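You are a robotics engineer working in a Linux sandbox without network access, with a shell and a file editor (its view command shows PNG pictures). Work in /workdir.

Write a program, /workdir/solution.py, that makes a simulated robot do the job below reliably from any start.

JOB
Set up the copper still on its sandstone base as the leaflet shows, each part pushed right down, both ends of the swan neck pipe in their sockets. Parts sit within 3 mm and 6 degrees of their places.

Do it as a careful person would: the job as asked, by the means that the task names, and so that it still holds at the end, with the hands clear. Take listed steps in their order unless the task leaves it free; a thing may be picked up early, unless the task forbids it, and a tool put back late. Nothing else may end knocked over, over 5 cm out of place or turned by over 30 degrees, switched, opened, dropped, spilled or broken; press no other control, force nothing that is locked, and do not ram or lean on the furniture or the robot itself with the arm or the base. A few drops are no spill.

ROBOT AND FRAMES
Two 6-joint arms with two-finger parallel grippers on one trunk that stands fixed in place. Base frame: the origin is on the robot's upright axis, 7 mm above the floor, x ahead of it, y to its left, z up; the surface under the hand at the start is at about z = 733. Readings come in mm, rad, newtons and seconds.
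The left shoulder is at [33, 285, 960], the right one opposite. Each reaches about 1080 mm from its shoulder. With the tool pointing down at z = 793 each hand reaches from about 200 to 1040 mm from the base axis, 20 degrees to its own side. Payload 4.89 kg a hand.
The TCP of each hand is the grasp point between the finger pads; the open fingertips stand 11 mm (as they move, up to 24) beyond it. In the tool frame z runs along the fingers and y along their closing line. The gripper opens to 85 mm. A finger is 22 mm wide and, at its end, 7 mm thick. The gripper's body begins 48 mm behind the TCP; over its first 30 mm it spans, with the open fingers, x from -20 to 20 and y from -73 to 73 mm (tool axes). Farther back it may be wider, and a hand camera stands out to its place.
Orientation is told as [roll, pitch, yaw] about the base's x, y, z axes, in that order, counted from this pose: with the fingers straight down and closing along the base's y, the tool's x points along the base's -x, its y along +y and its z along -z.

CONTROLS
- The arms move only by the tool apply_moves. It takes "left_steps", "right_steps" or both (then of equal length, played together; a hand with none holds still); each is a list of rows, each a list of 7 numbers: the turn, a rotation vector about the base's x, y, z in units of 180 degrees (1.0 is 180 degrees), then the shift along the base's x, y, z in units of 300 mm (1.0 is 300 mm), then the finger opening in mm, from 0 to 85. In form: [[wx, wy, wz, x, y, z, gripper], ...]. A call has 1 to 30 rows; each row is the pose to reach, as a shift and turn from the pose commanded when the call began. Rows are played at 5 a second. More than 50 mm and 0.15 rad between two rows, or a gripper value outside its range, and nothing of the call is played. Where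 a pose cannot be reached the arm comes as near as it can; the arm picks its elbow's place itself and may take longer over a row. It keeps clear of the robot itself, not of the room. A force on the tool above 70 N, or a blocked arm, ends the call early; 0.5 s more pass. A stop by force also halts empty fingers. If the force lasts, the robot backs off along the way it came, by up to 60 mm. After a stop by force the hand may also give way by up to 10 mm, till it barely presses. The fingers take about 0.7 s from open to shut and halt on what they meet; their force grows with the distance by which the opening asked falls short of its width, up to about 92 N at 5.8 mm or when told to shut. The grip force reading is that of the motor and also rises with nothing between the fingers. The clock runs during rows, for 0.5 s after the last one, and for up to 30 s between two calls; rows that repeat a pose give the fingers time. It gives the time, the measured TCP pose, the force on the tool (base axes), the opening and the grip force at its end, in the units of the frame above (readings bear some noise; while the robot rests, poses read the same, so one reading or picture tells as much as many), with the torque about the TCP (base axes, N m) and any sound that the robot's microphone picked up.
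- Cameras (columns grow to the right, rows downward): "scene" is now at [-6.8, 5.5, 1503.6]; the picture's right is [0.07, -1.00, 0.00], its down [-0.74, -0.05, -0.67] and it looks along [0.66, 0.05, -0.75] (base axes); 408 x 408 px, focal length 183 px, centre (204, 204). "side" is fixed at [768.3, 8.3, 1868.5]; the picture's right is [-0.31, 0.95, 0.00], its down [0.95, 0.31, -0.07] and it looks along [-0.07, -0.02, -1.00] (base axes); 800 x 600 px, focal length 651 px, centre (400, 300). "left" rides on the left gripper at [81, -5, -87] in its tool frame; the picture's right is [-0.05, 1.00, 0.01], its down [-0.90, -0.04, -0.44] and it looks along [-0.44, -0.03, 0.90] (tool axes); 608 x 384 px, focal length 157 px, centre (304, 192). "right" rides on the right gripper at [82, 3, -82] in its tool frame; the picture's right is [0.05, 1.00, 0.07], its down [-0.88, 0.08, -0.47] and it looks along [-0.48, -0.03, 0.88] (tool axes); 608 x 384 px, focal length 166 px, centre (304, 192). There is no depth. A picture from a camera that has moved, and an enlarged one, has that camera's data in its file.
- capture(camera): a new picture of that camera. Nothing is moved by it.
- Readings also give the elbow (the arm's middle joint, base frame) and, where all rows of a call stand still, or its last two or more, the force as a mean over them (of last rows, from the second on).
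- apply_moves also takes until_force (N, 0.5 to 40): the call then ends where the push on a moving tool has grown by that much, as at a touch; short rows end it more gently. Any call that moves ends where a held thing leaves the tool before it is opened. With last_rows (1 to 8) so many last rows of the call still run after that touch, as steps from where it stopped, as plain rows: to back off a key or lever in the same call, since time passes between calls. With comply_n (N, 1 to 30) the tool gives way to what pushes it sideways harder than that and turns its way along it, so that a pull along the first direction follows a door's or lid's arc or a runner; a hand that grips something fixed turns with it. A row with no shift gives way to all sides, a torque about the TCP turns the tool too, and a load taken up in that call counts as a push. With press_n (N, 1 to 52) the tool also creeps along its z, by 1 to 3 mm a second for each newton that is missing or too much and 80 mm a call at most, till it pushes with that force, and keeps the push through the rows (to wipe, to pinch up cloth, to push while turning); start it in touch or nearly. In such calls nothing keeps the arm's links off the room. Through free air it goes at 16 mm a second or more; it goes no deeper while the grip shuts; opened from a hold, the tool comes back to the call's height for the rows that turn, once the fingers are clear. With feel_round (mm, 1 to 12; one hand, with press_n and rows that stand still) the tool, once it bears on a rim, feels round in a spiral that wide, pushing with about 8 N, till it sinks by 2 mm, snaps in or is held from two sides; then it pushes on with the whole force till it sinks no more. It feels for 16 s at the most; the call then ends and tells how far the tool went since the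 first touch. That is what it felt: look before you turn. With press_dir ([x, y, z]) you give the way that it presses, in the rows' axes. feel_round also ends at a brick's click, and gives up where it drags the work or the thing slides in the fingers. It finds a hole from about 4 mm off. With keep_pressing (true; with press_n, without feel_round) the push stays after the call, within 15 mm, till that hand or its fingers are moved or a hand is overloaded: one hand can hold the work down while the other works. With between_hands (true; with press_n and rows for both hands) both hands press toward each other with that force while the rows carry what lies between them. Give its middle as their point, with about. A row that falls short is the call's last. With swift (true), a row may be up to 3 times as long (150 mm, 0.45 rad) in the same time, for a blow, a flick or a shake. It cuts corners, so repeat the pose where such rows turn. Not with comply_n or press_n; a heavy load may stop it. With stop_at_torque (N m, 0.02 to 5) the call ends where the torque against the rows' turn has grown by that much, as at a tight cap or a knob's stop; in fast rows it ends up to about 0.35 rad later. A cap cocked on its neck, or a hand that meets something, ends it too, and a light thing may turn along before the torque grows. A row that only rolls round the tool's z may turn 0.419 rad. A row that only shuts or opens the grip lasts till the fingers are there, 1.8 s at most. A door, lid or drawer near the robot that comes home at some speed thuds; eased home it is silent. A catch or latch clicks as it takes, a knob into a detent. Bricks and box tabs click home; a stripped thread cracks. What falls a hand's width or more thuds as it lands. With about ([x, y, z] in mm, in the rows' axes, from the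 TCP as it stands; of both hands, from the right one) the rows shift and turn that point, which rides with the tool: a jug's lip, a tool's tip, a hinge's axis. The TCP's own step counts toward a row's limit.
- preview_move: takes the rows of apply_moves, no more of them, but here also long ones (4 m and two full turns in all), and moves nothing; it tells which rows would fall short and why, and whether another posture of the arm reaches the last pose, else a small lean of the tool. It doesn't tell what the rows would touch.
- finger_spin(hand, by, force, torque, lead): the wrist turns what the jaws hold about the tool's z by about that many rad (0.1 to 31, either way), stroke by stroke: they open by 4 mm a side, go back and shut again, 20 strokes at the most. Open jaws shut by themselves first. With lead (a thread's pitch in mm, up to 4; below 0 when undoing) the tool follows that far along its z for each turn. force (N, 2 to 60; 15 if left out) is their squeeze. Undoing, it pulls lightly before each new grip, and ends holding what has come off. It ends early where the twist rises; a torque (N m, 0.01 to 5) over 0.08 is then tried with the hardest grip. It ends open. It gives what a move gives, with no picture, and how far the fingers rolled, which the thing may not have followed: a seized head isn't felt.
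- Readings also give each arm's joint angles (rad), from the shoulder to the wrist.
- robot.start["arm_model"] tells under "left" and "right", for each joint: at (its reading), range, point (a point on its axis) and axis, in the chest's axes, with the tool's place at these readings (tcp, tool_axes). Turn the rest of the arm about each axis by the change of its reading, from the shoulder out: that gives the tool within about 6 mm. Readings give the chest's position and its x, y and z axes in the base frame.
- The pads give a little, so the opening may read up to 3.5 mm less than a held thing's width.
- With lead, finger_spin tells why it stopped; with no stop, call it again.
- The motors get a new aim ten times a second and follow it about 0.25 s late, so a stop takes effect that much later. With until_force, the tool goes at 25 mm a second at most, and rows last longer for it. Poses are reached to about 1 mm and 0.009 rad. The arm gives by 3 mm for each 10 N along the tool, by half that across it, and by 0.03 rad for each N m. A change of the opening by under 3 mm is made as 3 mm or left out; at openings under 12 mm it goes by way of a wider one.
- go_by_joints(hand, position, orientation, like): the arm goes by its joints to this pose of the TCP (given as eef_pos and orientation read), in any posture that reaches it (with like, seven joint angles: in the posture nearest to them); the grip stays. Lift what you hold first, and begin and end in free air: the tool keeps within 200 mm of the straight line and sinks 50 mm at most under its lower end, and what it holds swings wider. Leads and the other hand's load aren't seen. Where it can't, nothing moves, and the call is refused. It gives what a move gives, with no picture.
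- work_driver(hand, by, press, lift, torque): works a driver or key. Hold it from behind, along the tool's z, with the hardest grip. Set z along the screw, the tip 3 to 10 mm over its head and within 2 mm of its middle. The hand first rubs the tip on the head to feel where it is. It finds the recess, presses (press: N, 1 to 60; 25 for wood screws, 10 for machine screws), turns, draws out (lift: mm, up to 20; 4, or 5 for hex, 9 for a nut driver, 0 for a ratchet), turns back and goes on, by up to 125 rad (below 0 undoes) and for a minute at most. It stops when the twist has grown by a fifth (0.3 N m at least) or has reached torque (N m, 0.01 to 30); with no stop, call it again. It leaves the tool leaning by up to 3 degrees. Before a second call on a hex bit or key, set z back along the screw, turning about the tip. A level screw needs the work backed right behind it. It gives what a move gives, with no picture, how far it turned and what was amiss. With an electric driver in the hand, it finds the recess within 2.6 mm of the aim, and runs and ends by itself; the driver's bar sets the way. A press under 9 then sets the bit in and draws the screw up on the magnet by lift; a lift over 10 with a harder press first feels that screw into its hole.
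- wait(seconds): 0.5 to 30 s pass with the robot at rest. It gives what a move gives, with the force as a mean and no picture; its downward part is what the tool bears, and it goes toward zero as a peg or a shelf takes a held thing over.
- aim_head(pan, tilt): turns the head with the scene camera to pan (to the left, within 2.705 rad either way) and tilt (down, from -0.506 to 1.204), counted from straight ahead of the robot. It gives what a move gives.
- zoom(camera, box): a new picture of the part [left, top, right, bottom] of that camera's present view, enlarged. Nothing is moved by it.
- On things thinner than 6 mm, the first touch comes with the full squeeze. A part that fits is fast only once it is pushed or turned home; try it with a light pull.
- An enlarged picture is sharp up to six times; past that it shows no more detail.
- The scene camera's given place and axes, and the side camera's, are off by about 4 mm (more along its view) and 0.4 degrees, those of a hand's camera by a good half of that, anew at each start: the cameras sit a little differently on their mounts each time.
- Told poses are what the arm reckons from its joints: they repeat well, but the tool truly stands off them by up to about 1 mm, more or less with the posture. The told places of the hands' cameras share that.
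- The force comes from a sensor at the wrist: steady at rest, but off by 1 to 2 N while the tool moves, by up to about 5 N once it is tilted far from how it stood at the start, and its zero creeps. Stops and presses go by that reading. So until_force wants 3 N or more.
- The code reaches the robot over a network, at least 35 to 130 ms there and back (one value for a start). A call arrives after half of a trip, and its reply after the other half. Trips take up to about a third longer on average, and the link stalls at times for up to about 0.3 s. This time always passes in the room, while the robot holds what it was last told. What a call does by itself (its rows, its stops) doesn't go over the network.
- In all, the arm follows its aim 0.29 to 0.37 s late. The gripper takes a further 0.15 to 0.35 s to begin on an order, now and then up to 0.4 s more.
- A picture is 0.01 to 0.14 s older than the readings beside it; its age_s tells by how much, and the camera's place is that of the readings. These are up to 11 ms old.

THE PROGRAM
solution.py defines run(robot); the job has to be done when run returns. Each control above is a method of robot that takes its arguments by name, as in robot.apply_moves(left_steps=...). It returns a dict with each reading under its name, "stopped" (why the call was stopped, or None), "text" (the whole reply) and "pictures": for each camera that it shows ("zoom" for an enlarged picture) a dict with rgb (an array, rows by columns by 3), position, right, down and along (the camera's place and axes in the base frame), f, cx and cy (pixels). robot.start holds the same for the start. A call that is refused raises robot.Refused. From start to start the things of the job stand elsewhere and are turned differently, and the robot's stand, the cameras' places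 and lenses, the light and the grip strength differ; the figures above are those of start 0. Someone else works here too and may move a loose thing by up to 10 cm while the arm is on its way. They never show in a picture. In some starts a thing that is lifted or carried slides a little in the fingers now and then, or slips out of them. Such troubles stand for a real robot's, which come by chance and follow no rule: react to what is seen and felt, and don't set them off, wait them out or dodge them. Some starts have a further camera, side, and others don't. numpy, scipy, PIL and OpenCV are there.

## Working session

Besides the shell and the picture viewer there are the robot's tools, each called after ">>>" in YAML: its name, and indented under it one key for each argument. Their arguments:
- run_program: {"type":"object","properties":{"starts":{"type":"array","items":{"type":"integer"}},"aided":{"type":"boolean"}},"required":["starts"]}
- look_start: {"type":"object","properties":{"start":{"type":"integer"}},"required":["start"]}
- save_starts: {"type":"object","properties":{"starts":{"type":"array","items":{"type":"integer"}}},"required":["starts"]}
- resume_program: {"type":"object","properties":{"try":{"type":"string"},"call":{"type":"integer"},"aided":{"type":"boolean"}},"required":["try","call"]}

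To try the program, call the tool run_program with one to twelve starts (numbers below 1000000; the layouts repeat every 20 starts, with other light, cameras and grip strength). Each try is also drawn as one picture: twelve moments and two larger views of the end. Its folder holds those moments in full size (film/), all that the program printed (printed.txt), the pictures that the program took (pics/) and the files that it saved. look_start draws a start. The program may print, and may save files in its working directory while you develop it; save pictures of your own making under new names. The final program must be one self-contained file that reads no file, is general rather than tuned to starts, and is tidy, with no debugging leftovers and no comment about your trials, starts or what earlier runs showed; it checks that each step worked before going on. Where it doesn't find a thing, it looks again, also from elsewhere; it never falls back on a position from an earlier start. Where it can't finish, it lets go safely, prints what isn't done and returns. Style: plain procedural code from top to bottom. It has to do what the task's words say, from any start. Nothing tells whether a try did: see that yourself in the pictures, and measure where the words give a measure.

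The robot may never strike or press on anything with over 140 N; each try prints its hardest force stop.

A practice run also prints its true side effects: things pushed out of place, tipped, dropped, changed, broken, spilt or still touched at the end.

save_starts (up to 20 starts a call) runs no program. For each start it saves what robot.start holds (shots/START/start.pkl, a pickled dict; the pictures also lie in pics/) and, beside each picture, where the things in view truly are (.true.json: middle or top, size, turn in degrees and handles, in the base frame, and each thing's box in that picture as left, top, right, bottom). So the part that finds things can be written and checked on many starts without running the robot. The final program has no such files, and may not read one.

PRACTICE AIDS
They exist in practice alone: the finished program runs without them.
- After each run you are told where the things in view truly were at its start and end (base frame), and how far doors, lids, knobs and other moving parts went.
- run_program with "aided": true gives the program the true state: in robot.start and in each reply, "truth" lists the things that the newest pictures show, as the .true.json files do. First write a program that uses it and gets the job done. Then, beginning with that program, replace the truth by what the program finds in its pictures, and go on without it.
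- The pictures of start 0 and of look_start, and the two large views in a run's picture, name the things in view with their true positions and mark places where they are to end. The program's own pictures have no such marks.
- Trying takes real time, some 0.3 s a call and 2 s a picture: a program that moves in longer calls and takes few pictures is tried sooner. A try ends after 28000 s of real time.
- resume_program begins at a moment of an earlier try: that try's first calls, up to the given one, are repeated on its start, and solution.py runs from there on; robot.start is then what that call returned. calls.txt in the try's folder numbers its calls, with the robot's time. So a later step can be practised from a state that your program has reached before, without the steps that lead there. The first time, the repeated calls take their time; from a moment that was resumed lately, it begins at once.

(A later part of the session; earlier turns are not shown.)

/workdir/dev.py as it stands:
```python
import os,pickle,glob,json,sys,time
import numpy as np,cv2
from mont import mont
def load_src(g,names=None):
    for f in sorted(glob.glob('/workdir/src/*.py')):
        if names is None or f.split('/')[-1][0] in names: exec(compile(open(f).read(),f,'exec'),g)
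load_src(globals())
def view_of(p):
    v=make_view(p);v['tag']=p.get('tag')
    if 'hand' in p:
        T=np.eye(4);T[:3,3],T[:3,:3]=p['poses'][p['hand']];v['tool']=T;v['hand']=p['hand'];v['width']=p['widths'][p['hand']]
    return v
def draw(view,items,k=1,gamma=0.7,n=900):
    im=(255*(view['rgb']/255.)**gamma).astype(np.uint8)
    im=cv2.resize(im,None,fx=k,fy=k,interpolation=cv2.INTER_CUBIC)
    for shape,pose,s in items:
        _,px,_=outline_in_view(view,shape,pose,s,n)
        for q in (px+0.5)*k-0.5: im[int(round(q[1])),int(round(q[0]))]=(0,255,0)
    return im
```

```bash
cd /workdir; cat src/d_fit.py; cat lg.py; cat hook.py
```

```text
# ---------------------------------------------------------------- outlines and their fit to edges

def project(view, points):
    local = (points - view["pose"][:3, 3]) @ view["pose"][:3, :3]
    return view["centre"] + view["f"] * local[..., :2] / np.maximum(local[..., 2:], 1.0)


def in_picture(view, pixels, margin=2):
    return ((pixels > margin) & (pixels < np.array(view["rgb"].shape[1::-1]) - 1 - margin)).all(-1)


def sample(image, pixels):
    pixels = pixels.astype(np.float32)
    return cv2.remap(image, pixels[..., 0], pixels[..., 1], cv2.INTER_LINEAR, borderMode=cv2.BORDER_REPLICATE)


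def hidden(points, faces, eye, slack=1.5):
    """Which points lie more than slack behind one of the triangles, as seen from eye."""
    corners = faces - eye
    corners = corners[np.linalg.det(corners) < -1e-3]
    rays = (points - eye).astype(np.float32)
    mix = np.linalg.inv(corners).astype(np.float32)
    a, b, c = (mix[:, :, k] @ rays.T for k in range(3))
    behind = a + b + c > 1 + slack / np.linalg.norm(rays, axis=1)
    return (behind & (a > 0) & (b > 0) & (c > 0)).any(0)


def outline(shape, eye, count):
    """Evenly spread points, with their directions, on the edges that show from eye (in the shape's frame)."""
    ends = shape["ends"]
    facing = np.einsum("efk,ek->ef", shape["normals"], eye - ends[:, 0]) > 0
    ends = ends[(facing[:, 0] != facing[:, 1]) | (facing[:, 0] & shape["sharp"])]
    lengths = np.linalg.norm(unit(ends[:, 1] - eye) - unit(ends[:, 0] - eye), axis=1)
    total = np.cumsum(lengths)
    marks = (np.arange(count) + 0.5) * total[-1] / count
    index = np.searchsorted(total, marks)
    runs = ends[index, 1] - ends[index, 0]
    points = ends[index, 1] - runs * ((total[index] - marks) / lengths[index])[:, None]
    shown = ~hidden(points, shape["faces"], eye)
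    return points[shown], unit(runs[shown])


def outline_in_view(view, shape, pose, scale, count):
    """The outline's points in the base frame, their pixels and their normals in the picture."""
    eye = view["pose"][:3, 3]
    points, ways = outline(shape, apply(np.linalg.inv(pose), eye) / scale, count)
    points, ways = apply(pose, points * scale), ways @ pose[:3, :3].T
    pixels = project(view, points)
    across = unit(project(view, points + 0.1 * ways) - pixels)[:, ::-1] * [1, -1]
    shown = in_picture(view, pixels) & ~hidden(points, view["cover"], eye)
    return points[shown], pixels[shown], across[shown]


def nearest_edges(view, pixels, across, reach):
    """For each pixel, the offset along its normal to the likeliest edge within reach, and that edge's strength."""
    steps = np.arange(-np.ceil(2.5 * reach) - 2, np.ceil(2.5 * reach) + 2.1, 0.5)
    lines = pixels[:, None] + steps[:, None] * across[:, None]
    along = (across[:, ::-1] * [1, -1])[:, None]
    profile = np.mean([sample(view["smooth"], lines + k * along) for k in (-1.5, 0, 1.5)], axis=0)
    slope = np.linalg.norm(profile[:, 2:] - profile[:, :-2], axis=2)
    before, here, after = slope[:, :-2], slope[:, 1:-1], slope[:, 2:]
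    offsets = steps[2:-2] + 0.25 * (after - before) / np.maximum(2 * here - before - after, 1e-6)
    peaks = here * ((here >= before) & (here > after) & (here > view["grain"]))
    best = (np.arange(len(pixels)), np.argmax(peaks ** 0.7 * np.exp(-0.5 * (offsets / reach) ** 2), axis=1))
    return np.where(peaks[best] > 0, offsets[best], 0), peaks[best]


def edge_equations(view, shape, pose, scale, reach_mm, count):
    """Outline points, how their offsets (mm) grow with their motion, the offsets, and weights."""
    points, pixels, across = outline_in_view(view, shape, pose, scale, count)
    if len(points) < 10:
        return np.zeros((0, 3)), np.zeros((0, 3)), np.zeros(0), np.zeros(0)
    local = (points - view["pose"][:3, 3]) @ view["pose"][:3, :3]
    pixel_mm = local[:, 2] / view["f"]
    reach = np.clip(reach_mm / np.median(pixel_mm), 1.0, 16.0)
    offsets, strength = nearest_edges(view, pixels, across, reach)
    gradient = np.c_[across, -(across * local[:, :2]).sum(1) / local[:, 2]] @ view["pose"][:3, :3].T
    weights = strength / (strength + view["grain"]) / (1 + (offsets / reach) ** 2) ** 2 / (reach * pixel_mm) ** 2
    return points, gradient, offsets * pixel_mm, weights


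def motion_rows(pose, points, gradient):
    """How the offsets change as the points shift along, turn about and grow from the axes of pose."""
    points, gradient = apply(np.linalg.inv(pose), points), gradient @ pose[:3, :3]
    return np.c_[gradient, np.cross(points, gradient), (points * gradient).sum(1)]


def fit(views, shape, pose, scale, freedom, reach_mm, frame=None):
    """Draws a pose and scale onto the nearest edges of the views, and shifts each view as far as its play allows.

    freedom tells how far they may be off: along and about the axes of frame (else the shape's own), and in scale.
    """
    frame = pose if frame is None else frame
    in_frame = np.linalg.inv(frame) @ pose
    stiffness = 1 / (np.r_[freedom, np.repeat([view["play"] for view in views], 3)] + 1e-6) ** 2
    gone = np.zeros(len(stiffness))
    for reach in list(np.geomspace(max(reach_mm, 0.6), 0.5, 7)) + [0.4]:
        matrix, pull = np.diag(stiffness), -stiffness * gone
        for view, own in zip(views, np.eye(len(views))):
            points, gradient, offsets, weights = edge_equations(view, shape, frame @ in_frame, scale, reach, 300)
            rows = np.c_[motion_rows(frame, points, gradient), np.kron(own, -gradient)]
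            matrix += rows.T @ (rows * weights[:, None])
            pull += rows.T @ (weights * offsets)
        step = np.linalg.solve(matrix, pull)
        gone += step
        frame, scale = nudge(frame, step[:3], step[3:6]), scale * (1 + step[6])
        for view, shift in zip(views, step[7:].reshape(-1, 3)):
            view["pose"] = make_pose(shift) @ view["pose"]
    return frame @ in_frame, scale
from dev import *
np.set_printoptions(precision=2,suppress=True,linewidth=170)
def load(run):
    d=glob.glob(f'/workdir/runs/{run}')[0];return pickle.load(open(d+'/log.pkl','rb'))
def V(e):
    P=e['pose'];v=make_view(dict(rgb=e['rgb'],position=P[:3,3],right=P[:3,0],down=P[:3,1],along=P[:3,2],f=e['f'],cx=e['centre'][0]+.5,cy=e['centre'][1]+.5))
    if 'tool' in e:v['tool']=e['tool'];v['cover']=apply(e['tool'],finger_faces(e['width']))
    return v
def J(e):
    return {'things':dict(e['things']),'seated':list(e['seated']),'table':e['table'],'scale':e['scale'],'pipe in holder':e.get('inh',True),'fallen':set(e.get('fallen',()))}
def show(e,outl=True,k=1):
    th=dict(e['things'])
    if e.get('holds'):th[e['holds']]=(e['tool']@e['load'],th[e['holds']][1])
    v=V(e);im=(255*(v['rgb']/255.)**0.7).astype(np.uint8);im=cv2.resize(im,None,fx=k,fy=k,interpolation=cv2.INTER_CUBIC)
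    for n in th if outl else []:
        _,px,_=outline_in_view(covered({'things':th},v,n),SHAPES[n],*th[n],500)
        for q in (px+0.5)*k-0.5: im[int(round(q[1])),int(round(q[0]))]=(0,255,0)
    return im
if __name__=='__main__':
    ims=[]
    for a in sys.argv[3:]:
        r,ids=a.split(':');L=load(r)
        ims+=[show(L[int(i.rstrip('n'))],not i.endswith('n')) for i in ids.split(',')]
    mont(ims,int(sys.argv[1]),'/tmp/a.png',int(sys.argv[2]))


# ---- development hook
import pickle as _pk, time as _t, sys as _sys
_LOG=[];_J={};_T=[]
def _p(*a): _T.append(' '.join(str(x) for x in a))
def _wrap(name,after):
    f=globals()[name]
    def g(*a,**k):
        before={h:dict(v) for h,v in _J['job']['hands'].items()} if 'job' in _J else None
        r=f(*a,**k);after(r,before,*a,**k);return r
    globals()[name]=g
np.set_printoptions(precision=1,suppress=True,linewidth=200)
_wrap('begin',lambda r,b,*a:_J.update(job=r))
def _note(r,b,job,reply):
    _J['r']=reply
    if reply.get('stopped') and 'changed by as much' not in reply['stopped']: _p(reply['time_s'],'STOP',reply['stopped'][:80],[(h['tool'][:3,3],h['width'],h['holds']) for h in job['hands'].values()])
    ex={k:v for k,v in reply.items() if k not in('text','truth','pictures','stopped','time_s','arm_model') and not k.startswith(('left_','right_','chest','head','stop')) and 'allow' not in k}
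    if ex:_p(reply['time_s'],'EXTRA',ex)
_wrap('note',_note)
def _look(v,b,job,hand,*a):
    _LOG.append(dict(rgb=v['rgb'],pose=v['pose'],f=v['f'],centre=v['centre'],tool=v['tool'],width=hand['width'],hand=hand['name'],holds=hand['holds'],load=hand.get('load'),things=dict(job['things']),seated=list(job['seated']),fallen=set(job['fallen']),inh=job['pipe in holder'],table=job['table'],scale=job['scale'],t=_J['r']['time_s'],tag=_sys._getframe(2).f_code.co_name,part=_J.get('part')))
_wrap('look',_look)
def _head(p,b,job):
    v=make_view(p);_LOG.append(dict(rgb=v['rgb'],pose=v['pose'],f=v['f'],centre=v['centre'],things=dict(job['things']),seated=list(job['seated']),fallen=set(job['fallen']),inh=job['pipe in holder'],table=job['table'],scale=job['scale'],t=_J['r']['time_s'],tag='head',part=_J.get('part')))
_wrap('head_picture',_head)
def _search(r,b,view,shape,poses,scale,*a,**k):
    fr=_sys._getframe(2).f_code.co_name
    if fr!='find':_p('   ',len(_LOG)-1,fr,[n for n in SHAPES if SHAPES[n] is shape][0],f'{r[0]:.2f}',*(((r[1]-poses[len(poses)//2])[:3,3],f'{r[2]/_J["job"]["scale"]:.3f}') if r[1] is not None else ()))
_wrap('search',_search)
def _track(r,b,view,shape,pose,scale,*a,**k):
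    fr=_sys._getframe(2).f_code.co_name
    if fr!='<genexpr>':_p('   ',len(_LOG)-1,fr,'T',[n for n in SHAPES if SHAPES[n] is shape][0],f'{r[0]:.2f}',(r[1]-pose)[:3,3],f'{r[2]/_J["job"]["scale"]:.3f}')
_wrap('track',_track)
_wrap('find',lambda r,b,view,shape,*a,**k:_p('   ',len(_LOG)-1,'FIND',[n for n in SHAPES if SHAPES[n] is shape][0],f'{r[0]:.2f}',*((r[1][:3,3],f'{np.degrees(tilt_of(r[1])):.0f}') if r[1] is not None else ())))
_wrap('adjust',lambda r,b,job,hand,*a:_p('adjust',f'{r[0]:.2f}',r[1][:3,3],f'yaw {np.degrees(yaw_of(r[1])):.1f} len {r[2]*270:.1f}',(r[3]-hand['mount'])[:3,3]))
def _load(r,b,job,hand,*a):
    a=b[hand['name']]['load'];_p('    load change',(hand['load']-a)[:3,3],np.degrees(turn_between(a,hand['load'])),'w',hand['width'])
_wrap('check_load',_load)
_wrap('lower',lambda r,b,job,hand,h,force,st:_p('    lower',force,r,'z',hand['tool'][2,3],'dev',(hand['tool']-hand['aim'])[:3,3],_J['r'][hand['name']+'_force']))
_wrap('push_home',lambda r,b,job,hand,goal,*a:_p('    HIGH',hand['holds'],f'{r:.1f}',_J['r']['time_s']))
_wrap('best_grip',lambda r,b,job,name,*a:_sys._getframe(2).f_code.co_name!='can_take' and (_J.update(part=name),_p(_J['r']['time_s'],'GRIP',name,r[0]['name'],r[1][:3,3],f'yaw {np.degrees(yaw_of(r[1])):.0f} lean {np.degrees(np.arcsin(r[1][2,0])):.0f}')))
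def _hcu(v,b,job,hand,*a):
    _look(dict(v,tool=hand['tool']),b,job,hand);_LOG[-1]['tag']='headclose'
_wrap('head_close_up',_hcu)
_wrap('feel_in',lambda r,b,job,hand:_p('    FEEL',(hand['tool']-b[hand['name']]['tool'])[:3,3]))
_wrap('centre',lambda r,b,job,hand,*a:_p('    CENTRE',(hand['tool']-b[hand['name']]['tool'])[:3,3]@job['things']['base'][0][:3,:3],np.subtract(hand['force'],b[hand['name']]['force'])))
_wrap('check_seated',lambda r,b,job,hand,view,name:_p('    SEATED',name,r,off_place(job,name,job['things'][name][0])@job['things']['base'][0][:3,:2],f'tilt {np.degrees(tilt_of(job["things"][name][0])):.1f}'))
_wrap('bare_share',lambda r,b,*a:_sys._getframe(2).f_code.co_name=='check_seated' and _p('    bare',round(r,2)))
_install=install;_S=[]
def install(job,name):
    import copy
    _S.append((_J['r']['time_s'],name,copy.deepcopy(dict(job,robot=None,head=None,hands={n:dict(h,lens=None) for n,h in job['hands'].items()}))));_J['part']=name
    return _install(job,name)
def _restore(robot,run,name,k=0):
    robot.start['pictures']={n:robot.capture(camera=n)['pictures'][n] for n in('left','right','scene')}
    job=begin(robot);st=[s for s in _pk.load(open(f'/workdir/runs/{run}/states.pkl','rb')) if s[1]==name][k][2]
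    for n,h in st['hands'].items():h['lens']=job['hands'][n]['lens']
    for h in st['hands'].values():h.setdefault('failed',[])
    st.setdefault('redone',[]);job.update(st,robot=robot,head=job['head'],seated=set(st['seated']));job['fallen']|=job['seated'];return job
_wrap('ease',lambda r,b,job,hand,goal,*a:_p('    ease dev',(hand['tool']-goal)[:3,3]))
def _ends(robot):
    job=_J['job'];T={t['name']:t for t in robot.capture(camera='scene')['truth']};s=job['scale'];B=job['things']['base'][0]
    get=lambda w:[t for n,t in T.items() if w in n and 'holder' not in n]
    b=get('base')[0];yaw=yaw_of(B);dy=wrap(np.radians(b['yaw'])-yaw);yaw+=dy-np.clip(dy,-.009,.009)
    c=np.array(b['centre'])-[0,0,59*s];c=c+np.clip(B[:3,3]-c,-.3,.3);Bi=np.linalg.inv(make_pose(c,yaw));out=[]
    for n,nom in zip(PARTS,[(-70,0,40),(-70,0,48),(-70,0,106.2),(-70,0,154.2),(-70,0,194.2),(75,0,50),(75,16,99.5),(75,0,127.7),(2.5,0,207.3)]):
        for t in get(n)[:1]:
            o=apply(Bi,t['centre'])-np.array(nom)*s;out.append(f"{n[:4]} {np.linalg.norm(o):.1f}/{t['tilt']:.0f}");_p('END',n,*o.round(2),t['tilt'],t['yaw']-b['yaw'])
    _print('ENDS',*out)
_run=run;_print=print
def print(*a):_p('!!',_J['r']['time_s'],*a);_print(_J['r']['time_s'],_J.get('part'),*[str(x)[:75] for x in a])
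def run(robot):
    try:
        _run(robot)
        if 'truth' in robot.start:_ends(robot)
    finally:
        _pk.dump(_LOG,open('log.pkl','wb'));_pk.dump(_S,open('states.pkl','wb'));open('trace.txt','w').write('\n'.join(_T)+'\n');_print('cpu',round(_t.process_time()))
```

```bash
cd /workdir; cat src/c_shapes.py; cat src/e_find.py | head -230
```

```text
def ring(inner, outer, low, high, x=0.0, y=0.0):
    return lathe([(inner, low), (outer, low), (outer, high), (inner, high), (inner, low)], x, y)


def bend(x, z, radius, start, end):
    return [(x + radius * np.cos(a), z + radius * np.sin(a)) for a in np.radians(np.linspace(start, end, 6))]


SHAPES = {
    "base": make_shape(
        ("stone", box(0, 0, 135, 74.8, 0, 18.4)),
        ("brass", ring(20.8, 25.3, 20, 26, x=-70)),
        ("brass", ring(22.8, 25.2, 20, 26, x=75)),
        ("iron", block([(0, 0, 20), (8.8, 8.8, 20), (8.8, 8.8, 87.7), (5.8, 5.8, 87.7), (5.8, 5.8, 118),
                        (0, 0, 118)], 75, 48))),
    "burner": make_shape(
        ("brass", lathe([(0, 1), (19, 1), (19, 22.2), (7, 27), (6, 33.2), (3, 33.2), (3, 40.2), (0, 40.2)]))),
    "stove": make_shape(("iron", lathe([(27.3, 0.3), (29.8, 0.3), (29.8, 56.2), (28, 56.2), (27.3, 0.3)]))),
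    "pot": make_shape(
        ("copper", lathe([(0, 0), (26.3, 0), (26.3, 6), (30.5, 6), (33, 8), (37.5, 14), (41, 22), (42, 27),
                          (40.7, 33), (37.2, 40), (30.5, 47), (24.5, 52.2), (24.5, 73.8), (22.2, 73.8),
                          (22.2, 8), (0, 8)]))),
    "column": make_shape(
        ("brass", lathe([(0, 0), (20.6, 0), (20.6, 9), (24.6, 9), (24.6, 39.9), (22.4, 39.9), (21.5, 12),
                          (18, 3), (0, 3)]))),
    "dome": make_shape(
        ("copper", lathe([(0, 0), (20.6, 0), (20.6, 9), (25.3, 9), (27.3, 13), (28.5, 17), (29.1, 21), (29, 25),
                          (28.3, 29), (26.1, 33), (22.6, 37), (16.5, 41), (8.8, 46), (8.5, 58.1), (6.7, 58.1),
                          (5.3, 46), (0, 46)]))),
    "flask": make_shape(
        ("blue", lathe([(0, 1), (21, 1), (21, 36.3), (11, 48), (11, 60.2), (7.8, 60.2), (7.8, 4), (0, 4)]))),
    "bracket": make_shape(
        ("iron", ring(18.8, 27.1, 0, 7.1, x=-48)),
        ("iron", block([(6.5, 6.5, 0), (10.9, 10.9, 0), (10.9, 10.9, 23.6), (6.5, 6.5, 23.6), (6.5, 6.5, 0)])),
        ("iron", box(-16.5, 0, 5.6, 7, 0, 7.1))),
    "cooler": make_shape(
        ("copper", lathe([(0, 0), (18, 0), (18, 10.3), (26, 10.3), (26, 72), (23, 75), (8.5, 75), (8.5, 87),
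                          (6.7, 87), (5.3, 75), (0, 75)]))),
    "pipe": make_shape(
        ("brown", tube([(-26.5, 86), (26.9, 79.2)], 8)),
        ("copper", tube([(-72.5, 52)] + bend(-61.2, 79, 11.3, 180, 82.7) + bend(61.2, 63.4, 11.3, 82.7, 0)
                        + [(72.5, 0)], 4.4))),
    "holder": make_shape(
        ("wood", box(0, 0, 95, 30, 0, 12)),
        ("wood", box(-72.5, 0, 13.5, 13.5, 12, 78)),
        ("wood", box(72.5, 0, 13.5, 13.5, 12, 26))),
    "leaflet": make_shape(
        ("paper", block([(0, 0, 0), (212, 97, 0), (212, 1, 269), (0, 0, 269)]))),
}


# The parts in the leaflet's order. Each has its place on the base, its yaw against the base (None if it is round),
# how deep it goes in, how high over its foot the fingertips end, its width there, the tilts (degrees) at which
# it may lie when it has fallen over, and the mouths that take it (each a thing and a point of that).
FIELDS = ("place", "yaw", "depth", "tips", "width", "tilts", "mouths")
PARTS = {name: dict(zip(FIELDS, values)) for name, *values in (
    ("burner", (-70, 0, 20), None, 6, 10, 38, (90, 110, 130), {"base": (-70, 0, 26)}),
    ("stove", (-70, 0, 20), None, 24, 29, 60, (90,), {"base": (-70, 0, 26)}),
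    ("pot", (-70, 0, 69.3), None, 6, 55, 49, (70, 90, 110, 180), {"stove": (0, 0, 56)}),
    ("column", (-70, 0, 134.3), None, 9, 15, 49, (66, 90, 180), {"pot": (0, 0, 74)}),
    ("dome", (-70, 0, 165.3), None, 9, 8, 58, (70, 90, 110, 125), {"column": (0, 0, 40)}),
    ("flask", (75, 0, 20), None, 6, 17, 42, (90,), {"base": (75, 0, 26)}),
    ("bracket", (75, 48, 88), np.pi / 2, 30, 4, 22, (195,), {"base": (75, 48, 118)}),
    ("cooler", (75, 0, 84.4), None, 10, 43, 52, (90,), {"bracket": (-48, 0, 7)}),
    ("pipe", (2.5, 0, 160), 0.0, 12, 65, 16, (87, -87), {"dome": (0, 0, 58), "cooler": (0, 0, 87)}),
)}

# The bracket sags away from its post and takes the pipe along, so the upper parts are left this far toward the post.
TOWARD_POST = {"pot": 0.4, "column": 0.7, "dome": 1.0, "cooler": 0.8, "pipe": 1.2}

# ---------------------------------------------------------------- finding things in a picture

# Hue (degrees), saturation, and brightness as a share of the table's: each from, to.
COLOURS = {
    "stone": (5, 44, 0.33, 0.70, 0.85, 99), "wood": (12, 44, 0.33, 0.74, 0.45, 2.2),
    "paper": (-40, 100, -1, 0.38, 1.05, 99), "copper": (-10, 33, 0.57, 2, 0.15, 99),
    "brass": (28, 72, 0.50, 2, 0.20, 99), "blue": (203, 245, 0.44, 2, 0.15, 2.5),
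    "iron": (-99, 999, -1, 2, -1, 0.42), "brown": (-10, 45, 0.20, 2, 0.15, 1.15),
}

# How far a pose may be off, as fit takes it.
STANDING = (20, 20, 0, 0, 0, 0.3, 0.003)
ANY_SIZE = (30, 30, 0, 0, 0, 0.3, 0.05)
CLOSE_UP = (2, 2, 0, 0, 0, 0.03, 0.01)
IN_SEAT = (3, 3, 0.3, 0.02, 0.02, 0.03, 0)
IN_HAND = (8, 0.5, 8, 0, 0.2, 0.003, 0)
FIRM_IN_HAND = (0.05, 0.5, 0.05, 0.0005, 0.0005, 0.003, 0)
ROLLED_IN_HAND = (0.05, 0.5, 0.05, 0.05, 0.0005, 0.04, 0)
ASKEW_IN_HAND = (8, 1, 8, 0.05, 0.2, 0.04, 0)
HEAD_ASKEW = (20, 20, 8, 0.004, 0.004, 0.007, 0)
SHIFTED = (5, 5, 0, 0, 0, 0, 0)
ANY_POSE = (20, 20, 20, 0.1, 0.1, 0.1, 0)

# Matches that need no second thought, that count in a search, that count where the thing was if it shows nowhere
# else, and that confirm a pose already known.
SURE, LIKELY, DIM, FAINT = 0.8, 0.6, 0.4, 0.33
SIZES = (0.93, 1.0, 1.07)
SPINS = np.radians(range(0, 360, 15))


def make_view(picture):
    """A picture with its camera's pose and the maps that searches and fits work on."""
    pose = make_pose(picture["position"])
    pose[:3, :3] = Rotation.from_matrix(np.c_[picture["right"], picture["down"], picture["along"]]).as_matrix()
    smooth = cv2.GaussianBlur(picture["rgb"].astype(np.float32), (0, 0), 0.7)
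    gx, gy = cv2.Sobel(smooth, -1, 1, 0) / 8, cv2.Sobel(smooth, -1, 0, 1) / 8
    xx, yy, xy = (gx * gx).sum(2), (gy * gy).sum(2), (gx * gy).sum(2)
    grain = max(1.5, 1.5 * float(np.sqrt(np.median(xx + yy))))
    hue, saturation, value = cv2.split(cv2.cvtColor(smooth, cv2.COLOR_RGB2HSV))
    least = grain * np.clip(0.7 + value / 30, 0, 2.5)
    edges = np.dstack([xx - yy, 2 * xy]) / (xx + yy + least ** 2)[..., None]
    table = ((abs(hue - 160) < 85) | (saturation < 0.15)) & (value > 50)
    light = min(np.median(value[table]), 150) if table.mean() > 0.05 else 90
    hsv = np.dstack([(hue + 60) % 360 - 60, saturation, value / light, value])
    return {"rgb": picture["rgb"], "pose": pose, "f": picture["f"], "smooth": smooth, "grain": grain,
            "centre": np.array([picture["cx"], picture["cy"]]) - 0.5, "edges": edges, "hsv": hsv,
            "table": table.astype(np.float32), "counts": np.ones(table.shape, np.float32),
            "cover": np.zeros((0, 3, 3)), "partners": [], "play": 0}


def colour_gains(picture):
    """Gains for red, green and blue that undo a camera's cast as far as it takes the table out of its usual colours."""
    view = make_view(picture)
    pixels = view["smooth"][(view["table"] > 0) & (abs(view["hsv"][..., 0] - 160) < 85)]
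    if len(pixels) < 0.1 * view["table"].size:
        return np.ones(3)
    shares = np.median(pixels, axis=0) / np.median(pixels[:, 1])
    return np.clip(shares, [0.72, 1, 0.85], [0.86, 1, 1.06]) / shares


def balanced(picture, gains):
    return dict(picture, rgb=np.minimum(picture["rgb"] * gains + 0.5, 255).astype(np.uint8))


def likeness(hsv, colour, slack=0.5):
    """From 0 to 1, how well each pixel has one of the COLOURS. A glint or glare may hide a light colour."""
    hsv, exposure = hsv[..., :3], hsv[..., 3]
    low, high = np.array(COLOURS[colour], np.float32).reshape(3, 2).T
    like = np.clip(slack + np.minimum(hsv - low, high - hsv) / np.float32([8, 0.1, 0.15]), 0, 1).prod(-1)
    glint = (colour in ("copper", "brass")) & (hsv[..., 2] > 1.6) & (hsv[..., 0] < 75)
    glare = (colour == "stone") & (exposure > 230)
    return np.maximum(like, np.maximum(0.6 * glint, 0.4 * slack * glare), dtype=np.float32)


def extent(shape):
    """The middle of a shape and half its size along its axes."""
    low, high = shape["faces"].min((0, 1)), shape["faces"].max((0, 1))
    return (low + high) / 2, (high - low) / 2


def agreement(edges, pixels, across):
    """From -1 to 1, how well the picture's edges at these pixels lie at right angles to across."""
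    found = sample(edges, pixels)
    return found[..., 0] * (across[:, 0] ** 2 - across[:, 1] ** 2) + found[..., 1] * 2 * across.prod(1)


def match(view, shape, pose, scale):
    """From 0 to 1, how well the picture shows this shape at this pose, by its edges and its colours."""
    _, pixels, across = outline_in_view(view, shape, pose, scale, 300)
    if len(pixels) < 25:
        return 0.0
    near = pixels + np.array([-1, 0, 1])[:, None, None] * across
    counts = sample(view["counts"], near)[1]
    edges = np.clip((agreement(view["edges"], near, across).max(0) - 0.25) / 0.45, 0, 1) @ counts
    edges /= (0.1 + 0.9 * counts).sum()
    eye, faces = view["pose"][:3, 3], apply(pose, shape["faces"] * scale)
    spots, index = scatter(faces, np.maximum(-np.linalg.det(faces - eye), 0), 150)
    pixels = project(view, spots)
    shown = in_picture(view, pixels) & ~hidden(spots, np.r_[faces, view["cover"]], eye)
    if not shown.any():
        return 0.0
    hsv = view["hsv"][tuple(pixels[shown, ::-1].round().astype(int).T)]
    wanted = shape["colours"][index][shown]
    share = sum(likeness(hsv[wanted == colour], colour, 1.5).sum() for colour in set(wanted)) / len(wanted)
    return float(edges * min(1.0, 0.35 + share))


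def bare_share(view, shape, pose, scale):
    """How much of a shape's outline is in the picture and hidden by nothing else."""
    whole = outline(shape, apply(np.linalg.inv(pose), view["pose"][:3, 3]) / scale, 160)[0]
    return len(outline_in_view(view, shape, pose, scale, 160)[0]) / len(whole)


def best_of(findings):
    return max(findings, key=lambda finding: finding[0], default=(0.0, None, None))


def likelier(known, rival):
    return rival if rival[0] > max(known[0] + 0.05, LIKELY) else known


def discounted(view, shape, finding):
    """A finding that counts for less where much of the shape is out of sight."""
    score, pose, scale = finding
    return (score * min(1, 0.3 + bare_share(view, shape, pose, scale)), pose, scale) if score else finding


def track(view, shape, pose, scale, freedom, reach_mm, frame=None):
    """Fits a pose that is nearly right to a view and its partners. Gives a finding: match, pose and scale."""
    views = [dict(each) for each in (view, *view["partners"])]
    pose, scale = fit(views, shape, pose, scale, freedom, reach_mm, frame)
    return np.mean([match(each, shape, pose, scale) for each in views]), pose, scale


def search(view, shape, poses, scale, span, step, freedom, tool=None):
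    """Tries the poses, shifted by up to span over the table or between a tool's fingers, and fits the best few."""
    marks = np.arange(-np.ceil(span / step), np.ceil(span / step) + 1) * step
    axes = np.eye(3)[:2] if tool is None else tool[:3, [0, 2]].T
    shifts = np.stack(np.meshgrid(marks, marks), -1).reshape(-1, 2) @ axes
    depth = max(apply(np.linalg.inv(view["pose"]) @ poses[0], extent(shape)[0] * scale)[2], 50)
    edges = cv2.GaussianBlur(view["edges"], (0, 0), max(0.6 * step * view["f"] / depth, 0.5))
    tried = []
    for pose in poses:
        points, _, across = outline_in_view(view, shape, pose, scale, 160)
        if len(points) >= 15:
            pixels = project(view, points + shifts[:, None])
            scores = (agreement(edges, pixels, across) * in_picture(view, pixels)).sum(1) / (len(points) + 20)
            tried.append((-scores.max(), len(tried), make_pose(shifts[scores.argmax()]) @ pose))
    return best_of(track(view, shape, pose, scale, freedom, step, tool) for _, _, pose in sorted(tried)[:6])


def colour_spots(view, shape, pose, scale, span, count):
    """The likeliest places, by its colour, of the middle of a shape that is shifted from pose by up to span."""
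    middle, half = apply(pose, extent(shape)[0] * scale), extent(shape)[1] * scale
    radius = np.sqrt(np.prod(np.sort(half)[1:]))
    step = max(min(radius / 6, half.min() / 2), 3.0)
    marks = np.arange(-span - 2 * radius, span + 2 * radius, step)
    places = middle + np.stack(np.meshgrid(marks, marks, [0.0]), -1)[:, :, 0]
    pixels = project(view, places)
    free = np.ones(view["rgb"].shape[:2], np.uint8)
    higher = view["cover"][..., 2].max(1) > apply(pose, shape["faces"] * scale)[..., 2].min()
    for corners in np.clip(project(view, view["cover"][higher]), -9999, 9999).astype(np.int32):
        cv2.fillConvexPoly(free, corners, 0)
    patch = sample(likeness(view["hsv"], shape["colours"][0]) * free, pixels) * in_picture(view, pixels)
    table = sample(view["table"], pixels) * in_picture(view, pixels)
    if half.min() < 0.2 * radius:
        # So thin a thing shows only as a streak, with the table or a known thing on both sides.
        table = np.maximum(table, 1 - sample(free, pixels))
        patch *= cv2.morphologyEx(table, cv2.MORPH_CLOSE, np.ones((int(5 * half.min() / step),) * 2))
    patch = cv2.GaussianBlur(patch, (0, 0), 0.8 * radius / step) * (radius / step) ** 2 / 4
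    xx, yy, xy = (cv2.Sobel(patch, -1, *order) for order in ((2, 0), (0, 2), (1, 1)))
    blob = -(xx + yy) / 2 - np.hypot((xx - yy) / 2, xy)
    peaks = (blob == cv2.dilate(blob, np.ones((7, 7)))) & (blob > 0.03)
    peaks &= np.linalg.norm(places - middle, axis=-1) <= span
    on_table = cv2.GaussianBlur(table, (0, 0), 1.5 * radius / step)
    return places[peaks][np.argsort(-(blob * (0.02 + on_table ** 2))[peaks])[:count]]


def find(view, shape, poses, scale, span, freedom, count=8, taken=(), stray=0.7):
    """Looks for a shape in any of these poses, with its middle within span of the first one's and off those taken."""
    middle, half = (scale * value for value in extent(shape))
    best = best_of([])
    for spot in colour_spots(view, shape, poses[0], scale, span, count):
        there = [make_pose((spot - apply(pose, middle)) * [1, 1, 0]) @ pose for pose in poses]
        found = search(view, shape, there, scale, stray * half.max(), half.max() / 16, freedom)
        if found[0] > best[0] and all(np.linalg.norm(apply(found[1], middle) - other) > 30 for other in taken):
            best = best_of([best, discounted(view, shape, found)])
        if best[0] > SURE:
            break
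    return best
```

```bash
cd /workdir; python3 lg.py 3 620 051_start315:62,63,64,65,66,66n; ls runs/051_start315 runs/051_start315/film
```

```text
runs/051_start315:
calls.txt
film
film.png
log.pkl
pics
printed.txt
solution.py
states.pkl
trace.txt

runs/051_start315/film:
00_0s.png
01_17s.png
02_46s.png
03_74s.png
04_98s.png
05_125s.png
06_159s.png
07_189s.png
08_239s.png
09_288s.png
10_377s.png
11_430s.png
```

View /tmp/a.png

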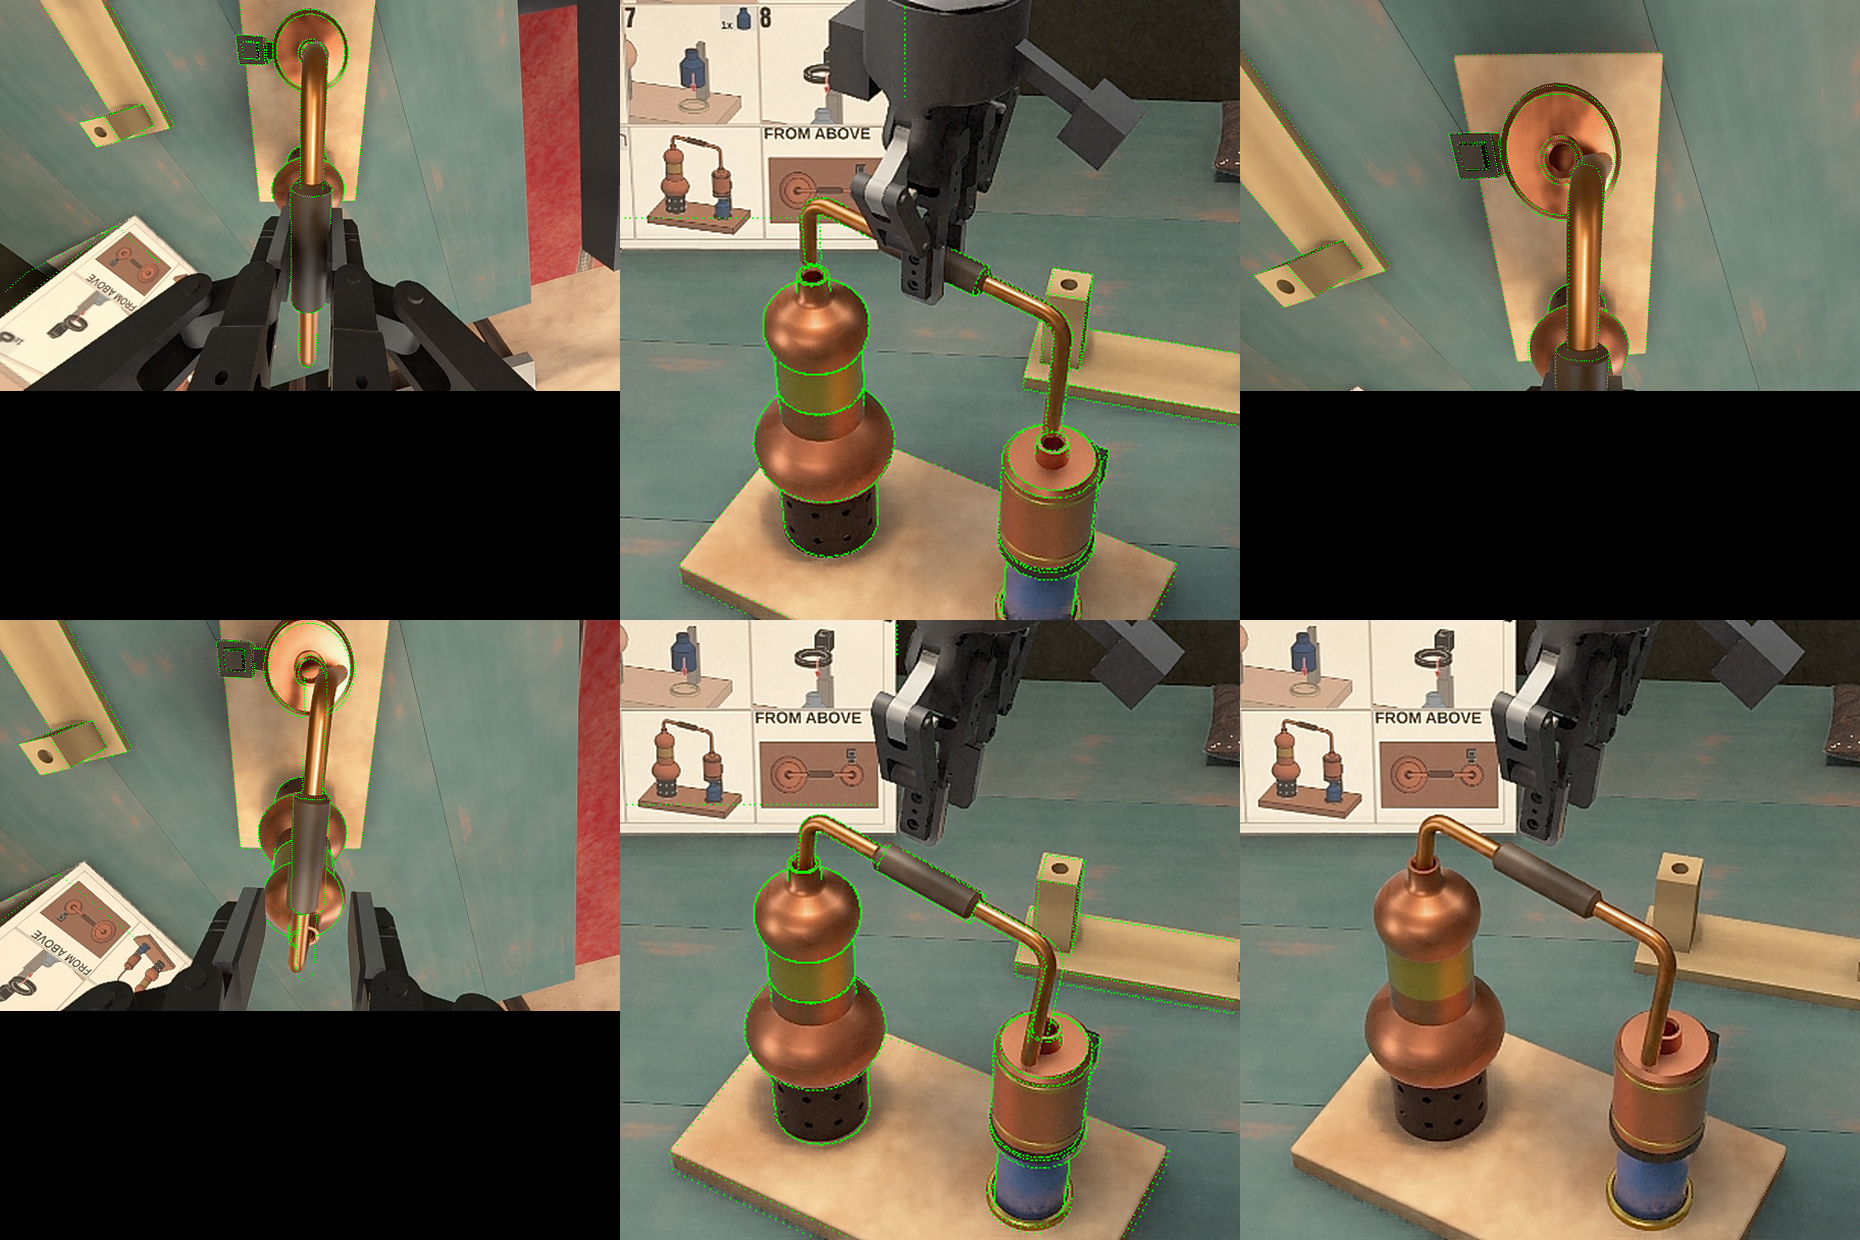

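```bash
cd /workdir; for d in runs/049_* runs/051_*; do echo -n "$(basename $d): "; awk '/GRIP pipe/{f=1} f' $d/trace.txt | grep -E "check_seated( T)? pipe|FEEL|CENTRE|SEATED pipe|load change|END pipe" | sed -E 's/ +/ /g; s/check_seated//; s/\[[^]]*\] (1\.000|0\.99[0-9])//; s/load change/LC/; s/ w 1[0-9.]+//' | tr '\n' '|' | cut -c1-420; echo; done
```

```text
049_start300:  LC [-0. -0.6 0. ] [ 0.5 -0. -0. ]| LC [0. 0.1 0. ] [ 0. 0. -0.1]| CENTRE [0.1 0.7 0.5] [-0.5 -0.4 -0.7]| 66  T pipe 0.40 | 66  pipe 0.81 | SEATED pipe True [-0.3 -1.9] tilt 0.7|END pipe -0.9 -1.63 0.17 2 -1.0|

049_start301:  LC [ 3.2 -0.5 -1.8] [0.4 1.6 0.1]| LC [-0. 0.1 0.1] [ 0. -0. -0.1]| CENTRE [0.2 0.7 0.1] [-0.2 -0.7 -1.3]| 66  T pipe 0.60 | 66  pipe 0.80 | SEATED pipe True [-0.8 -1.4] tilt 0.3|END pipe -0.05 -0.26 0.1 1 -1.0|

049_start302:  LC [-0. -2.9 -0. ] [ 1.8 0. -0.4]| LC [-0. 0. 0.] [ 0. 0. -0.1]| CENTRE [-0.7 1.9 0.4] [ 0.3 0.6 -1.5]| 74  T pipe 0.46 | 74  pipe 0.86 | SEATED pipe True [ 0.2 -1.2] tilt 1.5|END pipe 0.66 -1.53 0.19 2 -2.0|

049_start303:  LC [ 0.1 1.9 -0. ] [-1.2 0. -0.3]| LC [0. 0.1 0. ] [-0. 0. 0.1]| CENTRE [0.5 1.2 0.1] [-0.6 0.3 -1.1]| 102  T pipe 0.63 | 102  pipe 0.81 | SEATED pipe True [-0.3 -2.4] tilt 0.3|END pipe -0.29 -0.48 0.51 2 -2.0|

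049_start304:  LC [0. 0.6 0. ] [-0.2 -0. -0. ]| LC [ 0. -0. 0.] [ 0. -0. 0.]| CENTRE [0.1 2.3 0.2] [ 0.2 -1.2 -0.3]| 75  T pipe 0.33 | 75  pipe 0.76 | SEATED pipe True [ 0.8 -2.5] tilt 0.3| LC [-0. 0.6 -0. ] [-0.4 0. 0.1]| LC [-0. 0. -0.] [-0. -0. 0.]| CENTRE [-1.2 1.6 0.3] [-0.1 -0.8 -0.8]| 88  T pipe 0.48 | 88  pipe 0.78 | SEATED pipe True [ 0.1 -1. ] tilt 1.4|END pipe -0.03 -0.09 -0.18 2 -2.0|

049_start305:  LC [ 0. -0.5 0. ] [ 0.6 -0. -0.5]| LC [-0. -0.1 0. ] [ 0. -0. 0.1]| CENTRE [0.8 0.9 0.2] [-0.7 0.4 -1.6]| 66  T pipe 0.87 | 66  pipe 0.87 | SEATED pipe True [ 0.3 -0.7] tilt 1.2|END pipe 0.15 -1.33 0.29 2 -1.0|

049_start306:  LC [ 0. 5.5 -0.1] [-3.6 -0. -0.4]| LC [-0.1 -0. 0. ] [ 0. -0. 0.]| FEEL [-2.5 1.4 -7.1]| CENTRE [ 3.5 2.4 -0. ] [-2.3 0.6 -0.9]| 82  T pipe 0.86 | 82  pipe 0.86 | SEATED pipe True [-0.2 -1.4] tilt 1.5|END pipe 1.15 -1.21 0.69 1 -1.0|

049_start307:  LC [-0. 0.3 -0. ] [-0.1 0. -0.1]| LC [ 0. -0.1 -0. ] [0. 0. 0.1]| CENTRE [0.2 1.5 0.4] [ 0.1 0.9 -1.3]| 67  T pipe 0.63 | 67  pipe 0.80 | SEATED pipe True [ 0.3 -1. ] tilt 1.0|END pipe 0.53 -0.6 0.44 1 -1.0|

049_start308: 
049_start309:  LC [-0. -2. -0.] [ 1.3 0. -0.5]| LC [-0. 0.2 -0. ] [-0. -0. 0.2]| CENTRE [0.6 1.4 0.4] [-1.2 1. -1.8]| 69  T pipe 0.54 | 69  pipe 0.88 | SEATED pipe True [ 0.8 -1.1] tilt 1.9|END pipe -0.13 -2.44 -0.16 2 -1.0|

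051_start308:  LC [ 0. -1. -0.] [0.7 0. 0.1]| LC [ 0. -0. -0.] [ 0. -0. 0.]| CENTRE [-0.1 0.5 0.1] [ 0.7 1.8 -0.5]| 66  T pipe 0.75 | 66  pipe 0.74 | SEATED pipe True [0.8 0.2] tilt 0.7|END pipe 0.58 -0.39 0.58 1 -1.0|

051_start310:  LC [ 0. -0.4 -0. ] [0.3 0. 0.4]| LC [ 0. -0. 0.] [-0. 0. 0.1]| CENTRE [-0.3 1.1 0.2] [-1.3 0. -1. ]| 66  T pipe 0.62 | 66  pipe 0.83 | SEATED pipe True [-0.3 -2.6] tilt 1.0| LC [-2.6 4.5 1.1] [-3.2 -1.5 0.2]| LC [-0. -0.1 0. ] [ 0. -0. 0.1]| CENTRE [-0. 0. 0.1] [-0.2 -0.2 -0.3]| 79  T pipe 0.85 | 79  pipe 0.85 | SEATED pipe True [ 0.1 -0.6] tilt 0.5|END pipe 0.39 -0.72 0.88 1 -1.0|

051_start311:  LC [ 0. 1.8 -0. ] [-1.2 0. 0.1]| LC [ 0. 0.1 -0. ] [-0. 0. -0.1]| CENTRE [0.7 2. 0.3] [-1.3 0.7 -1.3]| 81  T pipe 0.59 | 81  pipe 0.81 | SEATED pipe True [ 0.2 -1.9] tilt 0.3|END pipe 1.07 -0.38 0.59 2 -2.0|

051_start312:  LC [ 0.1 3.5 -0.1] [-2.7 0. -0.5]| LC [-0. 0.1 0. ] [ 0. -0. 0.1]| FEEL [-0.8 -0.3 -9.4]| CENTRE [0.6 2.8 0.9] [-2.1 -0.9 1.3]| 66  T pipe 0.82 | 66  pipe 0.82 | SEATED pipe True [ 0.2 -1.9] tilt 2.1|END pipe -0.68 -0.58 1.23 1 -1.0|

051_start313:  LC [-0. 0.1 -0. ] [-0.1 0. 0. ]| LC [-0. -0. -0.] [ 0. -0. -0.1]| CENTRE [1.2 1.1 0.1] [ 0. 1.5 -2.3]| 67  T pipe 0.41 | 67  pipe 0.71 | SEATED pipe True [-0.4 -1.5] tilt 1.8|END pipe -0.59 -1.47 0.16 2 -2.0|

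051_start314:  LC [0. 0.2 0. ] [ 0. 0. -0.1]| LC [ 0. -0.2 -0. ] [0. 0. 0.]| CENTRE [0.4 1.4 0.3] [ 0. 0.9 -0.1]| 66  T pipe 0.73 | 66  pipe 0.74 | SEATED pipe True [ 0.2 -0.6] tilt 1.0|END pipe 0.3 -0.67 0.48 2 -2.0|

051_start315:  LC [ 0.1 -6.8 -0.3] [4.7 0. 0.4]| LC [-0. 0.1 -0. ] [-0. -0. -0.1]| FEEL [ -4.2 1.4 -11.3]| CENTRE [4.5 2.8 2. ] [-1.8 3.2 3.2]| 66  T pipe 0.63 | 66  pipe 0.53 | SEATED pipe True [-0.2 -1.1] tilt 4.8|END pipe 0.19 -7.24 0.05 11 -3.0|

051_start316:  LC [-0.7 0.5 1.9] [-1.2 -0.1 -0.2] w 9.2| LC [ 0. -3.8 -0.1] [2.6 0. 0.2]| LC [0.1 0.2 0. ] [ 0. 0. -0.1]| FEEL [ 4.5 3.2 -3.8]| CENTRE [ 2.7 1.1 -0.4] [ 1. 2.6 -2.6]| 77  T pipe 0.78 | 77  pipe 0.79 | SEATED pipe True [-1.6 2.7] tilt 0.6| LC [-0. 4.3 -0.1] [-2.6 -0. -0.1]| LC [ 0. -0.3 0. ] [0. 0. 0.4]| FEEL [-4.7 0.6 -1. ]| LC [-4.8 -8.5 -3.2] [ 5.9 -4. -0.3]| LC [-1. -1.2 3.2] [ 0.8 0.2 -0.1]| CENTRE [0.4 2.7 0.5

051_start317:  LC [ 0. -0.7 0. ] [ 0.5 0. -0.1]| LC [ 0. 0.1 -0. ] [-0. -0. -0.1]| CENTRE [1. 0.4 0.1] [-0.7 0.6 -0.9]| 66  T pipe 0.84 | 66  pipe 0.84 | SEATED pipe True [ 0.4 -0. ] tilt 1.7|END pipe -0.91 -0.6 0.61 2 -1.0|

051_start318:  LC [ 0.1 -0.6 -0. ] [ 0.5 0. -0. ]| LC [ 0. -0. 0.] [ 0. -0. -0.]| CENTRE [ 1.4 1.5 -0. ] [-0.9 1.3 -1.6]| 66  T pipe 0.41 | 66  pipe 0.86 | SEATED pipe True [-0. -2.] tilt 0.5|END pipe -0.48 -1.33 -0.05 2 -2.0|

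051_start319:  LC [ 0. 2.3 -0. ] [-1.5 -0. -0.1]| LC [ 0. -0.1 -0. ] [ 0. 0. -0.1]| CENTRE [0.1 1.5 0.7] [ 0.6 0.3 -0.1]| 66  T pipe 0.47 | 66  pipe 0.69 | SEATED pipe True [ 0.2 -3. ] tilt 0.3| LC [-0.3 5.1 0. ] [-3.5 -0.9 -0.5]| LC [-0. 0. -0.] [-0. 0. 0.1]| CENTRE [1.1 1.9 0.5] [ 1.5 2.7 -1.7]| 79  T pipe 0.76 | 79  pipe 0.76 | SEATED pipe True [ 0.8 -0.6] tilt 0.6|END pipe 0.13 0.06 -0.6 1 -1.0|
```

```bash
cd /workdir; cat src/g_move.py | sed -n 1,200p
```

```text
# ---------------------------------------------------------------- moving

def note(job, reply):
    """Takes over the readings of a reply."""
    for name, hand in job["hands"].items():
        about = Rotation.from_euler("xyz", reply[name + "_orientation"]).as_rotvec()
        hand["tool"] = nudge(np.eye(4), reply[name + "_eef_pos"], about) @ tool_pose([0, 0, 0], 0)
        hand["width"], hand["force"] = reply[name + "_width"], reply[name + "_force"]


def play(job, hand, poses, **options):
    """Plays poses as rows, counted from the hand's aim (the pose last commanded). Tells why it stopped, if it did."""
    for first in range(0, len(poses), 22):
        start, batch = hand["aim"], poses[first:first + 22]
        rows = [[*turn_between(start, pose) / np.pi, *(pose - start)[:3, 3] / 300, hand["opening"]] for pose in batch]
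        reply = job["robot"].apply_moves(**{hand["name"] + "_steps": np.array(rows).tolist()}, **options)
        note(job, reply)
        hand["aim"] = batch[-1]
        if reply["stopped"]:
            return reply["stopped"]
    return None


def go(job, hand, poses):
    """Moves through free air and checks that the hand got there."""
    stopped = play(job, hand, poses)
    error = np.linalg.inv(hand["aim"]) @ hand["tool"]
    off = np.linalg.norm(error[:3, 3])
    share = 1.0 if stopped or off > 2 else 0.4
    hand["aim"] = nudge(hand["aim"], share * error[:3, 3], share * turn_between(np.eye(4), error))
    if stopped:
        raise RuntimeError(stopped)
    if off > 10 or np.linalg.norm(turn_between(np.eye(4), error)) > 0.1:
        hand["failed"].append(poses[-1])
        raise RuntimeError(f"the {hand['name']} hand fell short")


def travel(job, hand, goal):
    go(job, hand, route(job, hand, goal))


def ease(job, hand, goal, step=12):
    go(job, hand, line(hand["aim"], goal, step))


def come_down(job, hand, goal):
    """Goes to a pose in a tight place, from straight above."""
    way = route(job, hand, goal)
    go(job, hand, way + line(way[-1], goal, 22))


def lower(job, hand, height, force, step):
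    """Goes straight down until the TCP is at height or meets that force. Tells whether it met it."""
    stopped = play(job, hand, line(hand["aim"], at_height(hand["aim"], height), step), until_force=force)
    if stopped:
        hand["aim"] = at_height(hand["aim"], hand["tool"][2, 3])
    return bool(stopped)


def feel_in(job, hand):
    """Has a part that bears on a rim feel round for its way in."""
    play(job, hand, [hand["aim"]] * 2, press_n=10, press_dir=[0, 0, -1], feel_round=5)
    hand["aim"] = hand["tool"]


def set_fingers(job, hand, opening):
    hand["opening"] = opening
    play(job, hand, [hand["aim"]] * 3)


def park(job, hand):
    """Takes a hand out of the other's way and out of the head's view."""
    goal = tool_pose([440, 560 * hand["side"], 1120], 0)
    if distance(hand["aim"], goal) > 10:
        travel(job, hand, goal)


def make_way(job, hand):
    for other in job["hands"].values():
        if other is not hand:
            park(job, other)
```

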